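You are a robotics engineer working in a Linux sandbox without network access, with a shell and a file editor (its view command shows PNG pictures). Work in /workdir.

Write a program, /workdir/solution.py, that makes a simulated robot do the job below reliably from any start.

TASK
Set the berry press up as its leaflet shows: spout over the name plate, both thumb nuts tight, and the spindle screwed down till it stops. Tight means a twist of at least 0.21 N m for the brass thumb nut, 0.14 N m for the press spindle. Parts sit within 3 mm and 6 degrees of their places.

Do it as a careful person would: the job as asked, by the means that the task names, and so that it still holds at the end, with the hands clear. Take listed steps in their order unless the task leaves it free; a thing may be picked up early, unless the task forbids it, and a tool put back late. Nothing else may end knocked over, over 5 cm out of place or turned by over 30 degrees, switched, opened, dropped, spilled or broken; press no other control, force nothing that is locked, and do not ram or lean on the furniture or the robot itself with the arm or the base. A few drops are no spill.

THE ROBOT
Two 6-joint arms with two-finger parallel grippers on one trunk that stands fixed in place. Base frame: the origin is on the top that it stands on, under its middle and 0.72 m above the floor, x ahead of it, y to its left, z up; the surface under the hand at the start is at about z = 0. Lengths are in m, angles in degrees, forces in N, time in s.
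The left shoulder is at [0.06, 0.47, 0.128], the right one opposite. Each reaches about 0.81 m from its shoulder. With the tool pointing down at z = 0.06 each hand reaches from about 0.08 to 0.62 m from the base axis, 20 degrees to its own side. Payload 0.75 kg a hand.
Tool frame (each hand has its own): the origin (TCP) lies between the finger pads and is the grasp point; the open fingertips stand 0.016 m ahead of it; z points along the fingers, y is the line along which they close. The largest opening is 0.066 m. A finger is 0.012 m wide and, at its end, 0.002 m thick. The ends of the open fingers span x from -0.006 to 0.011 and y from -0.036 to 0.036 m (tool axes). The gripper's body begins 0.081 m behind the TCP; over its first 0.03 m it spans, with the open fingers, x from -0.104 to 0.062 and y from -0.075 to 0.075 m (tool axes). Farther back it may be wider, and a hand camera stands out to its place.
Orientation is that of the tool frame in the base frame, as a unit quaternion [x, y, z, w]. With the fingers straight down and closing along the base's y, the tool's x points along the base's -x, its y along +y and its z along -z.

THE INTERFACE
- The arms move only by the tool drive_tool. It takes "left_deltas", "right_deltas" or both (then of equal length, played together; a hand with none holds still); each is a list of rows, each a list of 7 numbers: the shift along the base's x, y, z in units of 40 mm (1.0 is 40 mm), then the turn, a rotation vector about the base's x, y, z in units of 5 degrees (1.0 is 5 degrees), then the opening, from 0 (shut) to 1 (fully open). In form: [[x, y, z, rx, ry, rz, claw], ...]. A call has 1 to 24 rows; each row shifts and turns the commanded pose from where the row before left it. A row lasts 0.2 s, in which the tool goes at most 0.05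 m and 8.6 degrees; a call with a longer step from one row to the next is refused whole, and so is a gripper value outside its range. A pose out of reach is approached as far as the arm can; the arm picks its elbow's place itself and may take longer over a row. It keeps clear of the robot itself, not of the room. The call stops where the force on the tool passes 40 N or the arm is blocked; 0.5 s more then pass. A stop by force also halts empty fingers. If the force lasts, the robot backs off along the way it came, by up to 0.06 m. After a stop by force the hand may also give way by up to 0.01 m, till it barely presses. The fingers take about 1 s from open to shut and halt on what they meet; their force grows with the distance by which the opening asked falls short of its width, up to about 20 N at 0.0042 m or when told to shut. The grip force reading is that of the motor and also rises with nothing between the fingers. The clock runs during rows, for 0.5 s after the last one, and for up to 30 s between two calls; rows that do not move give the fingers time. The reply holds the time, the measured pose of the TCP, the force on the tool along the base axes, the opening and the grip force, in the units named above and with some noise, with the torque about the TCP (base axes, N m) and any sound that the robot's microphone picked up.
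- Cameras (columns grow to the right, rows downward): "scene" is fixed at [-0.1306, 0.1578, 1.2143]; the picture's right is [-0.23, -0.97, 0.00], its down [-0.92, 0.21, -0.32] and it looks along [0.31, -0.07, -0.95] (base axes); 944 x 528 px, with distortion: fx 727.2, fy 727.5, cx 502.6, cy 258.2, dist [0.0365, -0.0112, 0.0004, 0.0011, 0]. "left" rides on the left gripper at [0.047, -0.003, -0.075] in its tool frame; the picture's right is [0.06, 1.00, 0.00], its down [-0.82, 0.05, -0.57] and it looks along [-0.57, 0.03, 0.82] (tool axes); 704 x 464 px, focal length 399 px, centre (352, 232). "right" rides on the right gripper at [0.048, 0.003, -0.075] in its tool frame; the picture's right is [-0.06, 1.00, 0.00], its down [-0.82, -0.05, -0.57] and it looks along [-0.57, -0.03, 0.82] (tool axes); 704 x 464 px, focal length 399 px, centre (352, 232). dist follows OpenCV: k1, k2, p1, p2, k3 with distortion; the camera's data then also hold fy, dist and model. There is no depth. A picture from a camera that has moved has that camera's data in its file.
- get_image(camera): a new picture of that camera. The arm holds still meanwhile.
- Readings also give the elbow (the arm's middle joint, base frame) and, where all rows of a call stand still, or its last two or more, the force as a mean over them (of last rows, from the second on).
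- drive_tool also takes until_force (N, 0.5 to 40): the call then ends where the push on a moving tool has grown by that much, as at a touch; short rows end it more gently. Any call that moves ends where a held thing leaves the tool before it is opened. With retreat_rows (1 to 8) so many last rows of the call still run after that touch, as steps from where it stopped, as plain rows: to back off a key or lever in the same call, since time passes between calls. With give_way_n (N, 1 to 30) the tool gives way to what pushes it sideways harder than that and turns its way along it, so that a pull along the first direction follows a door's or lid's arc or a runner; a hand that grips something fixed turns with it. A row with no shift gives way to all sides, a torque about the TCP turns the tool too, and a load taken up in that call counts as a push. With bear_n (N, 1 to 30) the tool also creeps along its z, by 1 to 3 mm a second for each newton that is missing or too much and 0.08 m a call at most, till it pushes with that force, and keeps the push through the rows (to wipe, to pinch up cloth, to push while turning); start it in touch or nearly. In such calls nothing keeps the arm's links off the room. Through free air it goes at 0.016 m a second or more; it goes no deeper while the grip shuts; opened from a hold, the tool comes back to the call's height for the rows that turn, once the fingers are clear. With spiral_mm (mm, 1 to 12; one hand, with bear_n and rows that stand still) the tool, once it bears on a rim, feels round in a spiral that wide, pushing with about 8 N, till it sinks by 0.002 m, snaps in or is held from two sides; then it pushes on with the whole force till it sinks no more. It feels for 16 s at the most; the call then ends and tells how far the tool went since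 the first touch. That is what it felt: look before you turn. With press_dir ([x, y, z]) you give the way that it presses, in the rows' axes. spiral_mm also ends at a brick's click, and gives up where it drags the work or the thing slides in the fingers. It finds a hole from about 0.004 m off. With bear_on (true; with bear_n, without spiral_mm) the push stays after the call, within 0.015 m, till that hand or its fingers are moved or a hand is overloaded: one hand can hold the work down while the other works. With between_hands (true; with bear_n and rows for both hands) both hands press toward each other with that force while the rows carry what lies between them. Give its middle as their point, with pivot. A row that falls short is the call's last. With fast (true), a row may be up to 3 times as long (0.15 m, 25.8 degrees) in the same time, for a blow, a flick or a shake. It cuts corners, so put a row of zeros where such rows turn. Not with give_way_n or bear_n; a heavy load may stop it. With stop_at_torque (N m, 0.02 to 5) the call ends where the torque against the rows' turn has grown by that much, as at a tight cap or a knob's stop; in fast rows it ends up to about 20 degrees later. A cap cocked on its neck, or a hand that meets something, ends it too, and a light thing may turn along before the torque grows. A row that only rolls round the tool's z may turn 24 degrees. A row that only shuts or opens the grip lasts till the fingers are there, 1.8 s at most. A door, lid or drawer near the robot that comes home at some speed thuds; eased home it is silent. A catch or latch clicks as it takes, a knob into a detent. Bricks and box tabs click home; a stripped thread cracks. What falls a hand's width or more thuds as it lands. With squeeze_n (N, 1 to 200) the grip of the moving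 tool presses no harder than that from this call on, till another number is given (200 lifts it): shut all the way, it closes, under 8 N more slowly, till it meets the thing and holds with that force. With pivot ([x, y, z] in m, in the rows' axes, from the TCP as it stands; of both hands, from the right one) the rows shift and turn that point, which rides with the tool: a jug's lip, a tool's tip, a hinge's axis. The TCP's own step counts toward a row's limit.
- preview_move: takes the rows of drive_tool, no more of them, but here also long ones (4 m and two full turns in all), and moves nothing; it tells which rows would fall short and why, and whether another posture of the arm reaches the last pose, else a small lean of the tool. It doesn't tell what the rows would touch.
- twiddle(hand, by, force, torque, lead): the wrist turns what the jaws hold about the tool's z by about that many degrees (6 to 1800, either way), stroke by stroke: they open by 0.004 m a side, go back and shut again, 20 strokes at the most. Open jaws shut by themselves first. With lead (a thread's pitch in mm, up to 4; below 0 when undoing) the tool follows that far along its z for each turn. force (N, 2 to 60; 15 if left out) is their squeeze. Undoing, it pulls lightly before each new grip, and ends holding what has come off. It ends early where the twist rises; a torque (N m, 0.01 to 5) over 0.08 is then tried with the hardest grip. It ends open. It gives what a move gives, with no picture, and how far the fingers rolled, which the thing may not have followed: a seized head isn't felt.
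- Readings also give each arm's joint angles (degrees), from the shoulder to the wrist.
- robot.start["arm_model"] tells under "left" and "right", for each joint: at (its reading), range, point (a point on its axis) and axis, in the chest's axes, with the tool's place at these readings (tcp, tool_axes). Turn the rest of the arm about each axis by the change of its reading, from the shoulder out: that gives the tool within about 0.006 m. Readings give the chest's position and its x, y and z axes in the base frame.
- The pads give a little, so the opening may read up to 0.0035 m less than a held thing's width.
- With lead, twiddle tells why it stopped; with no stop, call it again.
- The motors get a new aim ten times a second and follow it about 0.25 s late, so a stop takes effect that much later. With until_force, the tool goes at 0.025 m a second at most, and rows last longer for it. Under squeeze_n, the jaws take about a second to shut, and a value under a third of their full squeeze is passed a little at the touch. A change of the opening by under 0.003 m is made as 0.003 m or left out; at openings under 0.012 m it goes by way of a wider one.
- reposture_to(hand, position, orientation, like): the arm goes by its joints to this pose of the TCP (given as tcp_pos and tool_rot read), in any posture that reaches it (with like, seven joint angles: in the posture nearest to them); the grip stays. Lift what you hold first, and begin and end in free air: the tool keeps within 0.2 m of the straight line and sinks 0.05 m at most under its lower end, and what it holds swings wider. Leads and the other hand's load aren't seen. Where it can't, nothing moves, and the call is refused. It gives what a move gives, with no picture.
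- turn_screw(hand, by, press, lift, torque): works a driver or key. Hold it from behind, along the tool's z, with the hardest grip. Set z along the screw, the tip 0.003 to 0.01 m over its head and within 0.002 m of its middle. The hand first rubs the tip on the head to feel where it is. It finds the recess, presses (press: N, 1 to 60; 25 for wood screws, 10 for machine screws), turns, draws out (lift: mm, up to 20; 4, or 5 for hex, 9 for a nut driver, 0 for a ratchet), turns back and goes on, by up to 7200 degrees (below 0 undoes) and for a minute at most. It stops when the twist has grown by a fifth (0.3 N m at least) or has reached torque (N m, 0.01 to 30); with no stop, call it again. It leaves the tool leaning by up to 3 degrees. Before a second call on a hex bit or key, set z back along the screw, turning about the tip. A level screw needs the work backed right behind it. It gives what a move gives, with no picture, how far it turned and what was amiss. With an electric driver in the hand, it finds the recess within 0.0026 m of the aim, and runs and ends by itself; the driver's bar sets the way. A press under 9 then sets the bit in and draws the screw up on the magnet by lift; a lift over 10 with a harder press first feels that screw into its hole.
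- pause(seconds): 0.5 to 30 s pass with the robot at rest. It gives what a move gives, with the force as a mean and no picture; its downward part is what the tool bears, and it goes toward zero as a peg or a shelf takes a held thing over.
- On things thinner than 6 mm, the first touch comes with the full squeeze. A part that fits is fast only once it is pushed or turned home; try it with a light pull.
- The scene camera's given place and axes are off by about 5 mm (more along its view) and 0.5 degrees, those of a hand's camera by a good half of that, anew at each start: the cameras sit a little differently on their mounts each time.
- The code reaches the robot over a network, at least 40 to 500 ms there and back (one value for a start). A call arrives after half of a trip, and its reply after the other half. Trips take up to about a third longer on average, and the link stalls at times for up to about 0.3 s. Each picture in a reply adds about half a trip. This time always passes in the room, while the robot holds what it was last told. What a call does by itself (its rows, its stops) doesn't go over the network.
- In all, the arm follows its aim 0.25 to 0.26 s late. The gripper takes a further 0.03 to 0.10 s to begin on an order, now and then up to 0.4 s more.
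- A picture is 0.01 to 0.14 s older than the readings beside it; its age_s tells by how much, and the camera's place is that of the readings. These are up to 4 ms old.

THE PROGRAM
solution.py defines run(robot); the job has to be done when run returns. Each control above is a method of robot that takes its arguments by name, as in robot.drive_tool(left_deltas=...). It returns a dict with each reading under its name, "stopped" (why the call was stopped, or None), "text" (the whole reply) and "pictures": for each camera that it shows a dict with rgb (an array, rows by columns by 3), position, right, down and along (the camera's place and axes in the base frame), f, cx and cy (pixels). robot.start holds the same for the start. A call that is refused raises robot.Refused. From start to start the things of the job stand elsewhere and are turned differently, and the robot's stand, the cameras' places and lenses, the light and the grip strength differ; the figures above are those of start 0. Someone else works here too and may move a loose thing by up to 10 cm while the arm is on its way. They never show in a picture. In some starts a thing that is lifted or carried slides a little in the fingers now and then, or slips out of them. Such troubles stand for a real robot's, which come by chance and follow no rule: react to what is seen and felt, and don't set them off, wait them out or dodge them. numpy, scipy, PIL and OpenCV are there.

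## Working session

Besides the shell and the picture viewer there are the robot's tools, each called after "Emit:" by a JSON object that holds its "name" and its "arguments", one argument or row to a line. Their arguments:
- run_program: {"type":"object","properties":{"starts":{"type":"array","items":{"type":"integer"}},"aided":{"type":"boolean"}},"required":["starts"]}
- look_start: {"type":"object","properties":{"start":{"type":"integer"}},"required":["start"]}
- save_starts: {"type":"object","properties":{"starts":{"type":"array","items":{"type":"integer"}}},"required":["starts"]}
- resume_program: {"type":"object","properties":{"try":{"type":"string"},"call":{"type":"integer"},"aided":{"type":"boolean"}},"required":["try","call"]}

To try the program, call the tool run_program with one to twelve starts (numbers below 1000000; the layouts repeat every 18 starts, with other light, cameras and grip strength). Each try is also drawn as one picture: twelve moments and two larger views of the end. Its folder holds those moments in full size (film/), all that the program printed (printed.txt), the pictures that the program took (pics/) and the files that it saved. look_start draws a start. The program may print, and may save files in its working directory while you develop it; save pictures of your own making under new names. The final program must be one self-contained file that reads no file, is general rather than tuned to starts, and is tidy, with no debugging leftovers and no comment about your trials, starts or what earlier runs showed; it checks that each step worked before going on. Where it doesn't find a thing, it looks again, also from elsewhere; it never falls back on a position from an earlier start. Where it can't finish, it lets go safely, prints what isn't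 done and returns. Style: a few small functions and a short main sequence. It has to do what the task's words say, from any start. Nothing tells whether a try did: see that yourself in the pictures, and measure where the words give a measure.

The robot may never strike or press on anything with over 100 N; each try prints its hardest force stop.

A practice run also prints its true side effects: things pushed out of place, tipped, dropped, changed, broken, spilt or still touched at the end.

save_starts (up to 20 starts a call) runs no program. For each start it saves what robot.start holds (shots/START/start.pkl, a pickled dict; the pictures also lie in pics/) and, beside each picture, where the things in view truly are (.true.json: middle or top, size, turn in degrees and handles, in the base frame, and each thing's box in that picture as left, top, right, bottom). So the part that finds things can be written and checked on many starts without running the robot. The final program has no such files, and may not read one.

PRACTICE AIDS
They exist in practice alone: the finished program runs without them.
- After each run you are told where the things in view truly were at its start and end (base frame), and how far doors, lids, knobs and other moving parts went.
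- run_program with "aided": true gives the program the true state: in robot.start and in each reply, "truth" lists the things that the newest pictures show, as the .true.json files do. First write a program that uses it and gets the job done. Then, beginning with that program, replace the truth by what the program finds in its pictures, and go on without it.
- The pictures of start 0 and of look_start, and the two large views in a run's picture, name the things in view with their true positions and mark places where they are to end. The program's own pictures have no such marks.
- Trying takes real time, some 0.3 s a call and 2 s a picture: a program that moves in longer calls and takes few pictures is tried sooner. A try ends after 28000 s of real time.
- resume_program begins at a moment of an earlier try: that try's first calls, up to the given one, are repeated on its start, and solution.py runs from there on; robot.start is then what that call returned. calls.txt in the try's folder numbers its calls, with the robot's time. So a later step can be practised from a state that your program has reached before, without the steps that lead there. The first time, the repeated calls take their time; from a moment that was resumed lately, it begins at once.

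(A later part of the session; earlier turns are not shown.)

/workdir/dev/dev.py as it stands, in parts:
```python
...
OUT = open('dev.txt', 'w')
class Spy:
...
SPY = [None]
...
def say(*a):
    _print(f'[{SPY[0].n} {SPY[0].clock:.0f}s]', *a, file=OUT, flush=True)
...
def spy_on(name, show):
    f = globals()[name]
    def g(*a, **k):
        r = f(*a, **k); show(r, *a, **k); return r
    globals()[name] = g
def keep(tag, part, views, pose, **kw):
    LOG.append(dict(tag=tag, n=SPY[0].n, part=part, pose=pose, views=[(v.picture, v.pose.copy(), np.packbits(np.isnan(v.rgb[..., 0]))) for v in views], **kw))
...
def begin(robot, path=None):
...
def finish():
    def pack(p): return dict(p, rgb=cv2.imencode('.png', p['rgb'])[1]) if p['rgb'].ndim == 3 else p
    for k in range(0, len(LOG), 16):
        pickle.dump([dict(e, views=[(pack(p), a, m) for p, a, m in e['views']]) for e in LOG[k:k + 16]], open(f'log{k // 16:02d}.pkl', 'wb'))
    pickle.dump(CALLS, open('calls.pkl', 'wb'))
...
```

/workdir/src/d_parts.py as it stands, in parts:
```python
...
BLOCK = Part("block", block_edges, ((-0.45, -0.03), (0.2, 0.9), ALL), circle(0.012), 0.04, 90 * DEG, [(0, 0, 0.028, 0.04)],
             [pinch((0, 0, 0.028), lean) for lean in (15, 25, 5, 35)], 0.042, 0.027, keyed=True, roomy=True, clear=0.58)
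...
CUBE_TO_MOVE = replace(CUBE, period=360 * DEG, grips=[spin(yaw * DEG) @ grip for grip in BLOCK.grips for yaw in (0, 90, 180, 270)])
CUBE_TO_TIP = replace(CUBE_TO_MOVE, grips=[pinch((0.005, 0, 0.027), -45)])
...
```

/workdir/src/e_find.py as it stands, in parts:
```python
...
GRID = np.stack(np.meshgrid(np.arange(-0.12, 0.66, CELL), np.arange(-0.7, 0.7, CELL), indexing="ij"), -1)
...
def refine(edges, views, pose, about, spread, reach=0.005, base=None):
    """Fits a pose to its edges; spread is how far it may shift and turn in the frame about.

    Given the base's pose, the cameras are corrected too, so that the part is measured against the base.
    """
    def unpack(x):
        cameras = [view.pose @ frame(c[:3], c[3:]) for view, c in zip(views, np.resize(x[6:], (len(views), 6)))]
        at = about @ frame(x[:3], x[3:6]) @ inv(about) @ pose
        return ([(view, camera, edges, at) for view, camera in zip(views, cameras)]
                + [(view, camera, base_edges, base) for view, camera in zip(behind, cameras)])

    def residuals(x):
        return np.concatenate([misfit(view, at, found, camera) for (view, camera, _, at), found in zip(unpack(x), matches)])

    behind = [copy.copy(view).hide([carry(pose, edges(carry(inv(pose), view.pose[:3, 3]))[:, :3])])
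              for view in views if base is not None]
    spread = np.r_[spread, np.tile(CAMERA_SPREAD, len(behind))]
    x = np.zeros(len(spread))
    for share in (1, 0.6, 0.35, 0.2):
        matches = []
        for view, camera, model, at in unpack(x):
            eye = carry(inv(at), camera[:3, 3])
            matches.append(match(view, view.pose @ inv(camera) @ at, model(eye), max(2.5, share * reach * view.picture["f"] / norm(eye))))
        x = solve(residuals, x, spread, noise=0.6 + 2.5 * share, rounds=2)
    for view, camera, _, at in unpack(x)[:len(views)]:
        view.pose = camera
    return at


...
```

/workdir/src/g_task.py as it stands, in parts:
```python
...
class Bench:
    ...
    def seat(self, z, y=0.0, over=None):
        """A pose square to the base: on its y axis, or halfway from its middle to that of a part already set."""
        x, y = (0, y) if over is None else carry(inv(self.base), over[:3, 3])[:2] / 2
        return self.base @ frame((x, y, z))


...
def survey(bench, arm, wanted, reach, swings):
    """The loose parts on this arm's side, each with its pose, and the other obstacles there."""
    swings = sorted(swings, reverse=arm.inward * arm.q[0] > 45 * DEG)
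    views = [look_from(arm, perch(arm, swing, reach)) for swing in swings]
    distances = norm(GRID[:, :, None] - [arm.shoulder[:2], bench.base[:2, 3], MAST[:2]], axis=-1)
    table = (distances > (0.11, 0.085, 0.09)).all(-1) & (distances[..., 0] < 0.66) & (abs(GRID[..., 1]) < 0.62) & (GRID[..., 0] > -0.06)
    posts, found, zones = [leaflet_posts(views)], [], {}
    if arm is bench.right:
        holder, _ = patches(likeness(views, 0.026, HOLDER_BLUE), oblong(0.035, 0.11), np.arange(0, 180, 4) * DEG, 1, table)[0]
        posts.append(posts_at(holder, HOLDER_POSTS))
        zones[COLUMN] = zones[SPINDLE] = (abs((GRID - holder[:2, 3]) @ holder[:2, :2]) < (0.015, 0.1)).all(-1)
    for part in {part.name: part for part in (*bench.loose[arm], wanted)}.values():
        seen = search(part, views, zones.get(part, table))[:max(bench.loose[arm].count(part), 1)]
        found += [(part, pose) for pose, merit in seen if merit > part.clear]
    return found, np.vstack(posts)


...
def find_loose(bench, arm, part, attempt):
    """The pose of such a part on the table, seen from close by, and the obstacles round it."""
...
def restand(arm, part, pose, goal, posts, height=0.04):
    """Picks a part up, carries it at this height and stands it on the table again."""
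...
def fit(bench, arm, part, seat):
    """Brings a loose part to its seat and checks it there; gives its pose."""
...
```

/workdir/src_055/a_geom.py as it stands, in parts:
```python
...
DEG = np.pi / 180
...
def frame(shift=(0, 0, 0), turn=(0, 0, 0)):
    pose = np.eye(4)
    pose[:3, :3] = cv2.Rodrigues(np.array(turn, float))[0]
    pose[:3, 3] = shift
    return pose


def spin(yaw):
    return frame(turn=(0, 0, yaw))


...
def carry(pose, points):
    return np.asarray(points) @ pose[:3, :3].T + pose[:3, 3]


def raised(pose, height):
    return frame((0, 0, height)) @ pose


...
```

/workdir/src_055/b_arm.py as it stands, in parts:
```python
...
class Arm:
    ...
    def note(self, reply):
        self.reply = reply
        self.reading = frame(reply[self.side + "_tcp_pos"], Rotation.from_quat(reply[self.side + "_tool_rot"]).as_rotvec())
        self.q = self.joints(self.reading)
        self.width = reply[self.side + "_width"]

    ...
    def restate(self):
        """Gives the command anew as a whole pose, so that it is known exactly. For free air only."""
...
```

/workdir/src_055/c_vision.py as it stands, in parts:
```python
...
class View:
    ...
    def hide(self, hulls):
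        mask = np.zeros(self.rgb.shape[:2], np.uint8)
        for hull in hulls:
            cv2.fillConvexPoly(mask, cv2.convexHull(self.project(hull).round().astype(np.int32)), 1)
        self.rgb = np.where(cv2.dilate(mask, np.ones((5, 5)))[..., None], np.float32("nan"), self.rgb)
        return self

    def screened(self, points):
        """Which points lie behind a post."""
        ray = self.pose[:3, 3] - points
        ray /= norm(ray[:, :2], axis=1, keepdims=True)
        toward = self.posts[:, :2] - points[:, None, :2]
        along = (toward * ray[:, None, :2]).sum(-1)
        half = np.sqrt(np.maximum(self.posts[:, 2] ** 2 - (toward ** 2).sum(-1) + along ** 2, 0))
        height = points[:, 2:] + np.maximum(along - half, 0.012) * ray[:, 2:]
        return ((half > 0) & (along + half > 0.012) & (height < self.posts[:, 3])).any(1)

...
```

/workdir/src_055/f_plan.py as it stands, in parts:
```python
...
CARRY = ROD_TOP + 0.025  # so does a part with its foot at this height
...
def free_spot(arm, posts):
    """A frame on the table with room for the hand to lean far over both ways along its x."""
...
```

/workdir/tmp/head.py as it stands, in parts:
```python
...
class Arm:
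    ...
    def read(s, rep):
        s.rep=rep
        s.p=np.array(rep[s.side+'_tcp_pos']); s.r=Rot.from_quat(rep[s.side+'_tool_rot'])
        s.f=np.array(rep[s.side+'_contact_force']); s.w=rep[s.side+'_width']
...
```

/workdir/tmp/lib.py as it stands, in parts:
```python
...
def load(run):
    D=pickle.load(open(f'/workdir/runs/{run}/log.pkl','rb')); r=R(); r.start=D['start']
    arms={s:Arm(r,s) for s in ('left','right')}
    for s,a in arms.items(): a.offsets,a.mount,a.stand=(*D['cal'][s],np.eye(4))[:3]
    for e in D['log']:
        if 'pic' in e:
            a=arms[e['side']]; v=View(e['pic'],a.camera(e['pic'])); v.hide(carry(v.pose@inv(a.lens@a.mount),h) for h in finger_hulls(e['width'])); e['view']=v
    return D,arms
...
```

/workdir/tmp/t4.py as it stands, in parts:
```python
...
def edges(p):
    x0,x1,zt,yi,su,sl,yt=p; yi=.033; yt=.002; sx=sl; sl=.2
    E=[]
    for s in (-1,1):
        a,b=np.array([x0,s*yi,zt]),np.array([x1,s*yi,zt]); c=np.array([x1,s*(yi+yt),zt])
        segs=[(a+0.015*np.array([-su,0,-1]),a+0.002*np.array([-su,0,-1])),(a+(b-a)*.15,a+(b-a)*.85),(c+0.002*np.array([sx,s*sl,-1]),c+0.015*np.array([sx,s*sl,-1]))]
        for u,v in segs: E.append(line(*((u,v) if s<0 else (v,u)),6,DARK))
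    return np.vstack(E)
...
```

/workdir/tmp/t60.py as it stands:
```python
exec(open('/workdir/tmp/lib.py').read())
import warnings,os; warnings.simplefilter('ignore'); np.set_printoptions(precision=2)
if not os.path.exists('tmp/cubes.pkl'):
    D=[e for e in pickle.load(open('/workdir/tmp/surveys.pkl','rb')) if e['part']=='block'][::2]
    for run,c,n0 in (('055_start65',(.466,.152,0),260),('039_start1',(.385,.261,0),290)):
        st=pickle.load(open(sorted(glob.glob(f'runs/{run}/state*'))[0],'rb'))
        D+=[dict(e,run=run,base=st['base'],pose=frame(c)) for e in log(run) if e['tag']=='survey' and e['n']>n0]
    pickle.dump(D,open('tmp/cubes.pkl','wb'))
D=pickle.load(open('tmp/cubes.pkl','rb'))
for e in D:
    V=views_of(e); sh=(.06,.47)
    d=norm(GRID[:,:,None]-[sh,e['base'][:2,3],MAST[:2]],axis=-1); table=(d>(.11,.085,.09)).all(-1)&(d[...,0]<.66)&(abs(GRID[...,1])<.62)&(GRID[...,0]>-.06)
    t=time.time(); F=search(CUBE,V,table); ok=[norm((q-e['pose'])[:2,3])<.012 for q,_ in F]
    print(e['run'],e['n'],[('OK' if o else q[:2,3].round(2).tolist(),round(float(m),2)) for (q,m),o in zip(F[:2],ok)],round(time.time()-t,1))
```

```bash
cd /workdir && python3 - <<'E'
def sub(f,a,b):
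    s=open(f).read(); assert s.count(a)==1,(f,a); open(f,'w').write(s.replace(a,b))
sub('src/c_vision.py','''    def screened(self''','''    def hide_thing(self, edges, pose):
        return self.hide([carry(pose, edges(carry(inv(pose), self.pose[:3, 3]))[:, :3])])

    def screened(self''')
sub('src/e_find.py','''    behind = [copy.copy(view).hide([carry(pose, edges(carry(inv(pose), view.pose[:3, 3]))[:, :3])])
              for view in views if base is not None]''','''    behind = [copy.copy(view).hide_thing(edges, pose) for view in views if base is not None]''')
sub('src/g_task.py','''    distances = norm(GRID''','''    for view, (part, pose) in itertools.product(views, bench.placed):
        view.hide_thing(part.edges, pose)
    distances = norm(GRID''')
sub('tmp/t60.py',"sh=(.06,.47)\n","sh=(.06,.47)\n    for v in V: v.hide_thing(pan_edges,raised(e['base'],.022)).hide_thing(drum_edges,raised(e['base'],.0263))\n")
E
python3 tmp/t60.py | cut -c1-70
cat > dev/tumble.py <<'E'
import glob
def run(robot):
    t = robot.start['clock']
    for f in glob.glob('/workdir/runs/055_*/calls.pkl'):
        for n, _, _, r in pickle.load(open(f, 'rb')):
            if abs(r.get('clock', 0) - t) < 0.8 and 'left_tcp_pos' in r and norm(np.subtract(r['left_tcp_pos'], robot.start['left_tcp_pos'])) < 0.0006:
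                path = max((g for g in glob.glob(f.replace('calls', 'state*')) if int(g.split('state')[1][:-4]) <= n), key=lambda g: int(g.split('state')[1][:-4]))
    bench, _ = begin(robot, path); say(path)
    start = int(path.split('_start')[1].split('/')[0])
    try:
        arm = bench.left
        for a in bench.arms: a.note(robot.start); a.restate()
        if start != 65:
            pose, posts = find_loose(bench, arm, BLOCK, 0); spot = free_spot(arm, posts)
            tip = frame((0.021, 0, 0.021), (0, -90 * DEG, 0))
            restand(arm, CUBE_TO_MOVE, pose, spot, posts, CARRY)
            for k in range(1 + start % 2): restand(arm, CUBE_TO_TIP, spot, spot @ tip, posts)
            restand(arm, CUBE_TO_MOVE, spot, pose @ spin(start), posts, CARRY)
            say('TUMBLED', [(t['centre'], t['yaw'], t['tilt']) for t in SPY[0].truth if 'block' in t['name']])
        fit(bench, arm, BLOCK, bench.seat(0.0895, over=bench.placed[-1][1]))
    finally:
        finish()
def _cl(r, arm, part, pose, posts, aside=0):
    if aside: keep('side', 'block', [r], pose)
spy_on('close_look', _cl)
spy_on('restand', lambda r, *a: say('RESTOOD', [(t['centre'], t['yaw'], t['tilt']) for t in SPY[0].truth if 'block' in t['name']]))
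spy_on('evidence', lambda r, edges, *a: OUT.write('%.2f ' % r) if edges is block_end_edges else 0)
E
./build.sh dev/dev.py dev/tumble.py; sed -n 258,268p runs/055_start65/calls.txt
```

```text
032_start1 266 [('OK', 0.9), ([0.37, -0.11], 0.7)] 3.2
032_start3 264 [('OK', 0.96), ([0.11, -0.13], 0.62)] 3.2
033_start20 321 [('OK', 0.96), ([0.39, 0.15], 0.64)] 3.3
033_start23 258 [('OK', 0.91), ([0.11, -0.15], 0.61)] 3.2
035_start27 240 [('OK', 0.96), ([0.51, 0.56], 0.59)] 3.2
036_start28 248 [([0.29, -0.15], 0.84), ('OK', 0.83)] 3.4
036_start31 248 [('OK', 0.87), ([0.53, 0.27], 0.76)] 3.3
036_start34 247 [('OK', 0.93), ([0.28, 0.1], 0.59)] 3.3
036_start42 240 [('OK', 0.86), ([0.54, 0.25], 0.77)] 3.1
038_start0 254 [('OK', 0.91), ([0.5, 0.25], 0.71)] 3.1
040_start55 244 [('OK', 0.93), ([0.14, -0.15], 0.58)] 3.1
040_start57 270 [('OK', 0.91), ([0.26, 0.14], 0.62)] 3.3
040_start59 280 [('OK', 0.92), ([0.42, 0.19], 0.58)] 3.3
040_start61 271 [('OK', 1.06), ([0.23, -0.16], 0.7)] 3.3
040_start63 242 [('OK', 0.9), ([0.5, 0.56], 0.57)] 3.2
040_start68 317 [('OK', 0.94), ([0.5, 0.3], 0.76)] 3.2
055_start65 277 [('OK', 0.83), ([0.6, 0.54], 0.76)] 3.2
055_start65 291 [('OK', 0.8), ([0.54, 0.18], 0.77)] 3.6
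055_start65 303 [('OK', 0.78), ([0.43, 0.18], 0.63)] 3.2
055_start65 323 [('OK', 0.87), ([0.6, 0.54], 0.75)] 3.2
055_start65 337 [('OK', 0.75), ([0.43, 0.17], 0.58)] 3.6
039_start1 310 [([0.24, 0.5], 0.94), ([0.24, 0.46], 0.92)] 3.2
039_start1 318 [('OK', 0.96), ([0.37, 0.29], 0.64)] 3.2
built 1470
258 445.5 s drive_tool
259 446.7 s drive_tool
260 447.9 s drive_tool
261 450.3 s drive_tool
262 452.5 s drive_tool
263 453.6 s drive_tool
264 454.8 s drive_tool
265 455.9 s drive_tool
266 457.1 s drive_tool
267 458.7 s drive_tool
268 459.9 s drive_tool
```

Emit:
{"name": "resume_program", "arguments": {
  "try": "055_start70",
  "call": 255,
  "aided": true
}}

```text
start 70: the program crashed; ended at 503 s after 76 calls; force stops 0; side effects: none; picture: runs/056_start70/film.png
truly, at the start (base frame, m): juice pan middle [0.151, 0.215, 0.013], turned -130.0 degrees; slatted press drum middle [0.299, 0.382, 0.038], turned -85.0 degrees; pressing plate middle [0.406, 0.25, 0.018], turned -100.0 degrees; pressure block middle [0.403, 0.166, 0.02], turned -101.0 degrees; red yoke middle [0.062, -0.202, 0.012], turned -86.0 degrees; oak column middle [0.301, -0.254, 0.082], turned -103.0 degrees; oak column middle [0.288, -0.313, 0.082], turned -103.0 degrees; press spindle middle [0.269, -0.396, 0.047], turned -103.0 degrees; brass thumb nut middle [0.211, -0.21, 0.008], turned -85.0 degrees; brass thumb nut middle [0.16, -0.219, 0.008], turned -96.0 degrees; spindle holder middle [0.284, -0.327, 0.023], turned -103.0 degrees; carousel leaflet middle [0.442, -0.491, 0.133], turned 82.0 degrees; press leaflet middle [0.58, 0.338, 0.133], turned -98.0 degrees
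truly, at the end (base frame, m): juice pan middle [0.217, -0.033, 0.037], turned -99.0 degrees; slatted press drum middle [0.234, -0.036, 0.066], turned -149.0 degrees; pressing plate middle [0.235, -0.037, 0.096], turned -105.0 degrees; pressure block middle [0.247, 0.243, 0.021], turned 125.0 degrees; red yoke middle [0.062, -0.202, 0.012], turned -86.0 degrees; oak column middle [0.301, -0.254, 0.082], turned -103.0 degrees; oak column middle [0.288, -0.313, 0.082], turned -103.0 degrees; press spindle middle [0.269, -0.396, 0.047], turned -103.0 degrees; brass thumb nut middle [0.211, -0.21, 0.008], turned -85.0 degrees; brass thumb nut middle [0.16, -0.219, 0.008], turned -96.0 degrees; press leaflet middle [0.58, 0.338, 0.133], turned -98.0 degrees; spindle holder middle [0.284, -0.327, 0.023], turned -103.0 degrees; carousel leaflet middle [0.442, -0.491, 0.133], turned 82.0 degrees
Traceback (most recent call last):
  File "solution.py", line 1461, in run
    restand(arm, CUBE_TO_MOVE, spot, pose @ spin(start), posts, CARRY)
    ~~~~~~~^^^^^^^^^^^^^^^^^^^^^^^^^^^^^^^^^^^^^^^^^^^^^^^^^^^^^^^^^^^
  File "solution.py", line 1384, in g
    r = f(*a, **k); show(r, *a, **k); return r
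  File "solution.py", line 1195, in restand
    lift(arm, height)
    ~~~~^^^^^^^^^^^^^
  File "solution.py", line 1125, in lift
    arm.move(raised(start, height), 0.004)
    ~~~~~~~~^^^^^^^^^^^^^^^^^^^^^^^^^^^^^^
  File "solution.py", line 269, in move
    raise Trouble(f"the {self.side} arm was stopped: {self.reply['stopped']}")
<run_path>.Trouble: the left arm was stopped: stopped in row 1 (left hand): the held thing left the tool; the commanded pose is now the measured one
```

```bash
cd /workdir && r=$(ls -d runs/* | tail -1); echo == $r; grep -v -E "gauge|lower" $r/dev.txt | cut -c1-150
```

```text
== runs/056_start70
[255 0s] /workdir/runs/055_start70/state255.pkl
[265 411s] survey block:(403 162 0.86),(450 229 0.47),(466 353 0.46)
[268 419s] close [ 0.8  0.  -1.3  0.  -0.  -0.2] 0.89
[268 419s] plan block 0.18 tilt 15 yaws -12 -140
[271 423s] pre-grasp [-1.1  0.2 -0.7 -0.1 -0.3  0.1] 0.85
[275 428s] gripped 0.0411
[294 456s] RESTOOD [([0.252, 0.244, 0.02], 129.0, 0)]
[294 456s] plan block 0.15 tilt 45 yaws -140 -140
[297 461s] pre-grasp [ 0.2 -0.6 -1.7  0.  -0.2 -2.1] 0.88
[301 466s] gripped 0.0413
[319 489s] RESTOOD [([0.248, 0.241, 0.021], 131.0, 90)]
[319 489s] plan block 0.16 tilt 15 yaws -140 39
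[322 493s] pre-grasp [ 1.2 -0.3  0.   0.  -1.1  0.1] 0.75
[327 499s] gripped 0.0413
[331 502s] STOP drive_tool stopped in row 1 (left hand): the held thing left the tool; the commanded pose is now the measured one
```

```bash
cd /workdir && wc -l src/*.py && cat build.sh && cat dev/tumble.py
```

```text
   92 src/a_geom.py
  200 src/b_arm.py
  138 src/c_vision.py
  188 src/d_parts.py
  207 src/e_find.py
   94 src/f_plan.py
  432 src/g_task.py
 1351 total
#!/bin/bash
cd /workdir; cat src/*.py "$@" > solution.py; python3 -m py_compile solution.py && echo built $(wc -l < solution.py)
import glob
def run(robot):
    t = robot.start['clock']
    for f in glob.glob('/workdir/runs/055_*/calls.pkl'):
        for n, _, _, r in pickle.load(open(f, 'rb')):
            if abs(r.get('clock', 0) - t) < 0.8 and 'left_tcp_pos' in r and norm(np.subtract(r['left_tcp_pos'], robot.start['left_tcp_pos'])) < 0.0006:
                path = max((g for g in glob.glob(f.replace('calls', 'state*')) if int(g.split('state')[1][:-4]) <= n), key=lambda g: int(g.split('state')[1][:-4]))
    bench, _ = begin(robot, path); say(path)
    start = int(path.split('_start')[1].split('/')[0])
    try:
        arm = bench.left
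        for a in bench.arms: a.note(robot.start); a.restate()
        if start != 65:
            pose, posts = find_loose(bench, arm, BLOCK, 0); spot = free_spot(arm, posts)
            tip = frame((0.021, 0, 0.021), (0, -90 * DEG, 0))
            restand(arm, CUBE_TO_MOVE, pose, spot, posts, CARRY)
            for k in range(1 + start % 2): restand(arm, CUBE_TO_TIP, spot, spot @ tip, posts)
            restand(arm, CUBE_TO_MOVE, spot, pose @ spin(start), posts, CARRY)
            say('TUMBLED', [(t['centre'], t['yaw'], t['tilt']) for t in SPY[0].truth if 'block' in t['name']])
        fit(bench, arm, BLOCK, bench.seat(0.0895, over=bench.placed[-1][1]))
    finally:
        finish()
def _cl(r, arm, part, pose, posts, aside=0):
    if aside: keep('side', 'block', [r], pose)
spy_on('close_look', _cl)
spy_on('restand', lambda r, *a: say('RESTOOD', [(t['centre'], t['yaw'], t['tilt']) for t in SPY[0].truth if 'block' in t['name']]))
spy_on('evidence', lambda r, edges, *a: OUT.write('%.2f ' % r) if edges is block_end_edges else 0)
```

```bash
cd /workdir && cat src/a_geom.py src/b_arm.py
```

```text
"""Sets up the berry press: pan, drum, plate, block, columns, yoke, thumb nuts, spindle.

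The arms' readings are off by degrees, so both arms are first calibrated on pictures of the press
base. Each part is then found, picked, measured in the hand by both hand cameras, and lowered home.
Poses are 4 x 4 matrices; lengths are in m and angles in rad unless a name says otherwise.
"""
import contextlib
import copy
import itertools
from dataclasses import dataclass, replace
from typing import Callable

import cv2
import numpy as np
from numpy.linalg import inv, norm
from scipy.ndimage import gaussian_filter1d
from scipy.spatial.transform import Rotation

DEG = np.pi / 180


class Trouble(Exception):
    """A step that did not work."""


# ---------------------------------------------------------------- geometry

def frame(shift=(0, 0, 0), turn=(0, 0, 0)):
    pose = np.eye(4)
    pose[:3, :3] = cv2.Rodrigues(np.array(turn, float))[0]
    pose[:3, 3] = shift
    return pose


def spin(yaw):
    return frame(turn=(0, 0, yaw))


def twist(pose):
    return np.r_[pose[:3, 3], Rotation.from_matrix(pose[:3, :3]).as_rotvec()]


def carry(pose, points):
    return np.asarray(points) @ pose[:3, :3].T + pose[:3, 3]


def raised(pose, height):
    return frame((0, 0, height)) @ pose


def heading(pose):
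    """Turn about the vertical, read off the y axis, which a leaning tool keeps level."""
    return np.arctan2(-pose[0, 1], pose[1, 1])


def tilt(pose):
    return np.arccos(np.clip(pose[2, 2], -1, 1))


def wrap(angle, period=2 * np.pi):
    return (angle + period / 2) % period - period / 2


def tool(position, yaw, lean=0.0):
    """A tool pose with the fingers down, their tips swung ahead by lean."""
    return frame(position, (0, 0, yaw)) @ frame(turn=(0, np.pi - lean, 0))


def corners(*spans):
    return np.array(list(itertools.product(*spans)), float)


def circle(radius, count=24, first=0.0):
    angles = first + np.linspace(0, 2 * np.pi, count, endpoint=False)
    return np.c_[radius * np.cos(angles), radius * np.sin(angles)]


def oblong(half_x, half_y):
    return np.array([(1, -1), (1, 1), (-1, 1), (-1, -1)]) * (half_x, half_y)


def solve(residuals, start, spread, noise, rounds=4):
    """Robust least squares; spread is how far each unknown is expected to lie from zero."""
    x = np.array(start, float)
    for _ in range(rounds):
        r = residuals(x) / noise
        slope = np.array([(residuals(x + step) / noise - r) / 1e-3 for step in np.diag(spread) * 1e-3])
        weighted = slope / (1 + r ** 2)
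        x -= spread * np.linalg.solve(weighted @ slope.T + np.eye(len(x)), weighted @ r + x / spread)
    return x


# ---------------------------------------------------------------- arms

OPENING = 0.066
TIP = 0.016
JOINT_LOW = np.array([-170, -88, 12, -170, 10, -168]) * DEG
JOINT_HIGH = np.array([170, 78, 160, 170, 123, 168]) * DEG


def finger_hulls(width):
    """Convex pieces of both fingers at this opening, in the tool frame."""
    hulls = []
    for side in (-1, 1):
        y = side * (width / 2 + np.array([0, 0.003, 0.02, 0.045]))
        hulls.append(np.r_[corners((-0.007, 0.008), y[:2], [TIP + 0.001]), corners((-0.025, 0.025), y[[0, 2]], [-0.048])])
        hulls.append(corners((-0.028, 0.028), y[[0, 3]], (-0.045, -0.075)))
    return hulls


class Arm:
    """One arm, driven in true coordinates: its readings corrected for its stand and its joint offsets."""

    def __init__(self, robot, side):
        self.robot, self.side = robot, side
        self.inward = -1 if side == "left" else 1  # the way it turns toward the middle
        model = robot.start["arm_model"][side]
        shoulder, elbow, wrist = np.array(model["point"])[[1, 3, 5]]
        self.shoulder = shoulder + robot.start["chest position"]
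        self.links = norm([elbow - shoulder, wrist - elbow, model["tcp"] - wrist], axis=1)
        self.stand, self.offsets, self.mount = np.eye(4), np.zeros(6), np.eye(4)
        self.bias = np.zeros(6)  # what the joints were last found to sag beyond the rule
        self.claw, self.other = 1.0, None
        self.held = None  # the pose in the tool frame of the part that was gripped
        self.note(robot.start)
        self.command = self.reading
        self.lens = inv(self.reading) @ camera_pose(robot.start["pictures"][side])

    def forward(self, q):
        upper, fore, hand = self.links
        return (frame(self.shoulder, (0, 0, q[0])) @ frame(turn=(0, q[1], 0)) @ frame((0, 0, upper), (0, q[2], 0))
                @ frame((0, 0, fore), (0, 0, q[3])) @ frame(turn=(0, q[4], 0)) @ frame((0, 0, hand), (0, 0, q[5])))

    def joints(self, pose):
        upper, fore, hand = self.links
        wrist = pose[:3, 3] - hand * pose[:3, 2] - self.shoulder
        bend = np.arccos(np.clip((wrist @ wrist - upper ** 2 - fore ** 2) / (2 * upper * fore), -1, 1))
        swing = np.arctan2(wrist[1], wrist[0])
        rise = np.arctan2(norm(wrist[:2]), wrist[2]) - np.arctan2(fore * np.sin(bend), upper + fore * np.cos(bend))
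        rest = (spin(swing) @ frame(turn=(0, rise + bend, 0)))[:3, :3].T @ pose[:3, :3]
        return np.array([swing, rise, bend, np.arctan2(rest[1, 2], rest[0, 2]),
                         np.arccos(np.clip(rest[2, 2], -1, 1)), np.arctan2(rest[2, 1], -rest[2, 0])])

    def true(self, q):
        """The tool's true pose at these joint readings."""
        return self.stand @ self.forward(q + self.offsets)

    def aim(self, pose):
        """The joint readings at which the tool truly has this pose."""
        return self.joints(inv(self.stand) @ pose) - self.offsets

    def azimuth(self, point):
        return np.arctan2(point[1] - self.shoulder[1], point[0] - self.shoulder[0])

    def reachable(self, pose):
        """The pose, its fingertips swung away from the shoulder by as little as brings it within reach."""
        swing = self.azimuth(pose[:3, 3])
        for lean in np.arange(0, 45, 0.5) * DEG:
            leaned = frame(pose[:3, 3], (lean * np.sin(swing), -lean * np.cos(swing), 0)) @ frame(-pose[:3, 3]) @ pose
            q = self.aim(leaned)
            if q[2] > JOINT_LOW[2] + 4 * DEG and q[4] < JOINT_HIGH[4]:
                return leaned
        raise Trouble(f"the {self.side} arm does not reach that far")

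    @property
    def pose(self):
        return self.true(self.q)

    def note(self, reply):
        self.reply = reply
        self.reading = frame(reply[self.side + "_tcp_pos"], Rotation.from_quat(reply[self.side + "_tool_rot"]).as_rotvec())
        self.q = self.joints(self.reading)
        self.width = reply[self.side + "_width"]

    def path(self, start, goal, shares):
        """Poses on the straight line, turning the way round that the wrist allows."""
        yaws = [self.azimuth(p[:3, 3]) + wrap(heading(p) - self.azimuth(p[:3, 3])) for p in (start, goal)]
        first, last = spin(-yaws[0]) @ start, spin(-yaws[1]) @ goal
        swing = twist(last @ inv(first))[3:]
        poses = [spin(yaws[0] + s * (yaws[1] - yaws[0])) @ frame(turn=s * swing) @ first for s in shares]
        for s, pose in zip(shares, poses):
            pose[:3, 3] = start[:3, 3] + s * (goal[:3, 3] - start[:3, 3])
        return poses

    def row(self, shift=(0, 0, 0), turn=(0, 0, 0)):
        return [float(v) for v in (*np.divide(shift, 0.04), *np.divide(turn, 5 * DEG), self.claw)]

    def drive(self, rows, **options):
        """Plays the rows and keeps track of the commanded pose; tells why it was stopped, if it was."""
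        for first in range(0, len(rows), 24):
            self.note(self.robot.drive_tool(**{self.side + "_deltas": rows[first:first + 24]}, **options))
            if self.reply["stopped"]:
                for arm in (self, self.other):  # after a stop, both arms are told to rest where they are
                    arm.note(self.reply)
                    arm.bias = np.zeros(6)
                    arm.command = arm.sagless(arm.q)
                return self.reply["stopped"]
            for row in np.array(rows[first:first + 24]):
                place = self.command[:3, 3]
                self.command = frame(place + 0.04 * row[:3], 5 * DEG * row[3:6]) @ frame(-place) @ self.command
            if "out of reach" in self.reply["text"] and abs(self.play).max() > 10 * DEG:
                self.restate()
                raise Trouble(f"the {self.side} arm fell short of its way")
        return None

    def restate(self):
        """Gives the command anew as a whole pose, so that it is known exactly. For free air only."""
        self.bias = np.zeros(6)
        pose = self.sagless(self.q)
        with contextlib.suppress(self.robot.Refused):
            self.note(self.robot.reposture_to(hand=self.side, position=pose[:3, 3].tolist(), like=self.reply[self.side + "_joint angles"],
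                                              orientation=Rotation.from_matrix(pose[:3, :3]).as_quat().tolist()))
            self.command = pose

    def sag(self, q):
        return self.bias + (0, 2.6 * DEG * norm(self.forward(q)[:2, 3] - self.shoulder[:2]), 0, 0, 0, 0)

    def sagless(self, q):
        """The command under which the joints rest at q in the middle of their dead bands."""
        return self.forward(np.clip(q - self.sag(q), JOINT_LOW - 2 * DEG, JOINT_HIGH + 2 * DEG))

    @property
    def play(self):
        """How far each joint's command lies from the middle of its dead band."""
        return self.joints(self.command) + self.sag(self.q) - self.q

    def follow(self, route):
        """Moves the command through these joint angles."""
        rows = []
        for a, b in itertools.pairwise([self.command, *map(self.sagless, route)]):
            shift, turn = b[:3, 3] - a[:3, 3], twist(b @ inv(a))[3:]
            pieces = int(max(norm(shift) / 0.045, norm(turn) / (8 * DEG))) + 1
            rows += [self.row(shift / pieces, turn / pieces)] * pieces
        return self.drive(rows + [self.row()] * (len(rows) > 3))

    def step(self, goal):
        """One go at a pose; the command leads each moving joint by its dead band."""
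        start, q = self.pose, self.q
        turn = sum(norm(twist(b @ inv(a))[3:]) for a, b in itertools.pairwise(self.path(start, goal, (0, 0.5, 1))))
        count = int(max(norm(goal[:3, 3] - start[:3, 3]) / 0.028, turn / (4.5 * DEG))) + 1
        even = np.linspace(0, 1, count + 1)
        route = np.array([self.aim(p) for p in self.path(start, goal, even - 0.04 * np.sin(2 * np.pi * even))])
        band = np.array([0.14, 0.55 + norm(goal[:2, 3] - self.shoulder[:2]), 0.35, 0.15, 0.17, 0.12]) * DEG
        leads = [self.play]
        for change in np.diff(route, axis=0):
            way = np.sign(change) * (abs(change) * count > 0.05 * DEG)
            leads.append(np.where(way, way * np.clip(way * leads[-1], band, band + 0.6 * DEG), leads[-1]))
        stopped = self.follow([q + 0.2 * leads[0] + 0.8 * leads[1], *(route[1:] + leads[1:])])
        slid = ((self.q - q) * way > np.clip(0.5 * abs(route[-1] - q), 0.12 * DEG, 0.3 * DEG)) | (abs(self.q - q) > 2 * DEG)
        if not stopped:
            self.bias = self.bias + slid * (np.sign(leads[-1]) * band - self.play)
        return stopped

    def roll(self, angle, sink=0.0, pace=23 * DEG, **options):
        """Turns the wrist alone, clockwise as seen from behind, while the command sinks by so much."""
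        count = int(abs(angle) / pace) + 1
        return self.drive([self.row((0, 0, -sink / count), self.command[:3, 2] * angle / count)] * count + [self.row()], **options)

    def relax(self):
        self.follow([self.q])

    def miss(self, goal):
        return goal[:3, 3] - self.pose[:3, 3]

    def move(self, goal, within=0.012, tries=4):
        goal = self.reachable(goal)
        for _ in range(tries):
            if self.step(goal):
                raise Trouble(f"the {self.side} arm was stopped: {self.reply['stopped']}")
            if norm(self.miss(goal) * (1, 1, 0.6)) < within and norm(twist(goal @ inv(self.pose))[3:]) < within * 8:
                break

    def grip(self, width, **options):
        self.claw = min(width / OPENING, 1.0)
        self.drive([self.row()] * 3, **options)

    def camera(self, picture):
        """The true pose of the camera that took this picture."""
        return self.true(self.joints(camera_pose(picture) @ inv(self.lens))) @ self.lens @ self.mount

    def look(self):
        picture = self.robot.get_image(camera=self.side)["pictures"][self.side]
        view = View(picture, self.camera(picture))
        view.hide(carry(view.pose @ inv(self.lens @ self.mount), hull) for hull in finger_hulls(self.width))
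        return view

    def facing(self, target, yaw, lean, distance):
        """The tool pose that puts the target between the fingers in the picture, so far from the camera."""
        eye = tool((0, 0, 0), yaw, lean) @ self.lens
        return tool(target - eye[:3, 3] - distance * carry(eye, (0, -0.05, 1)) + distance * eye[:3, 3], yaw, lean)
```

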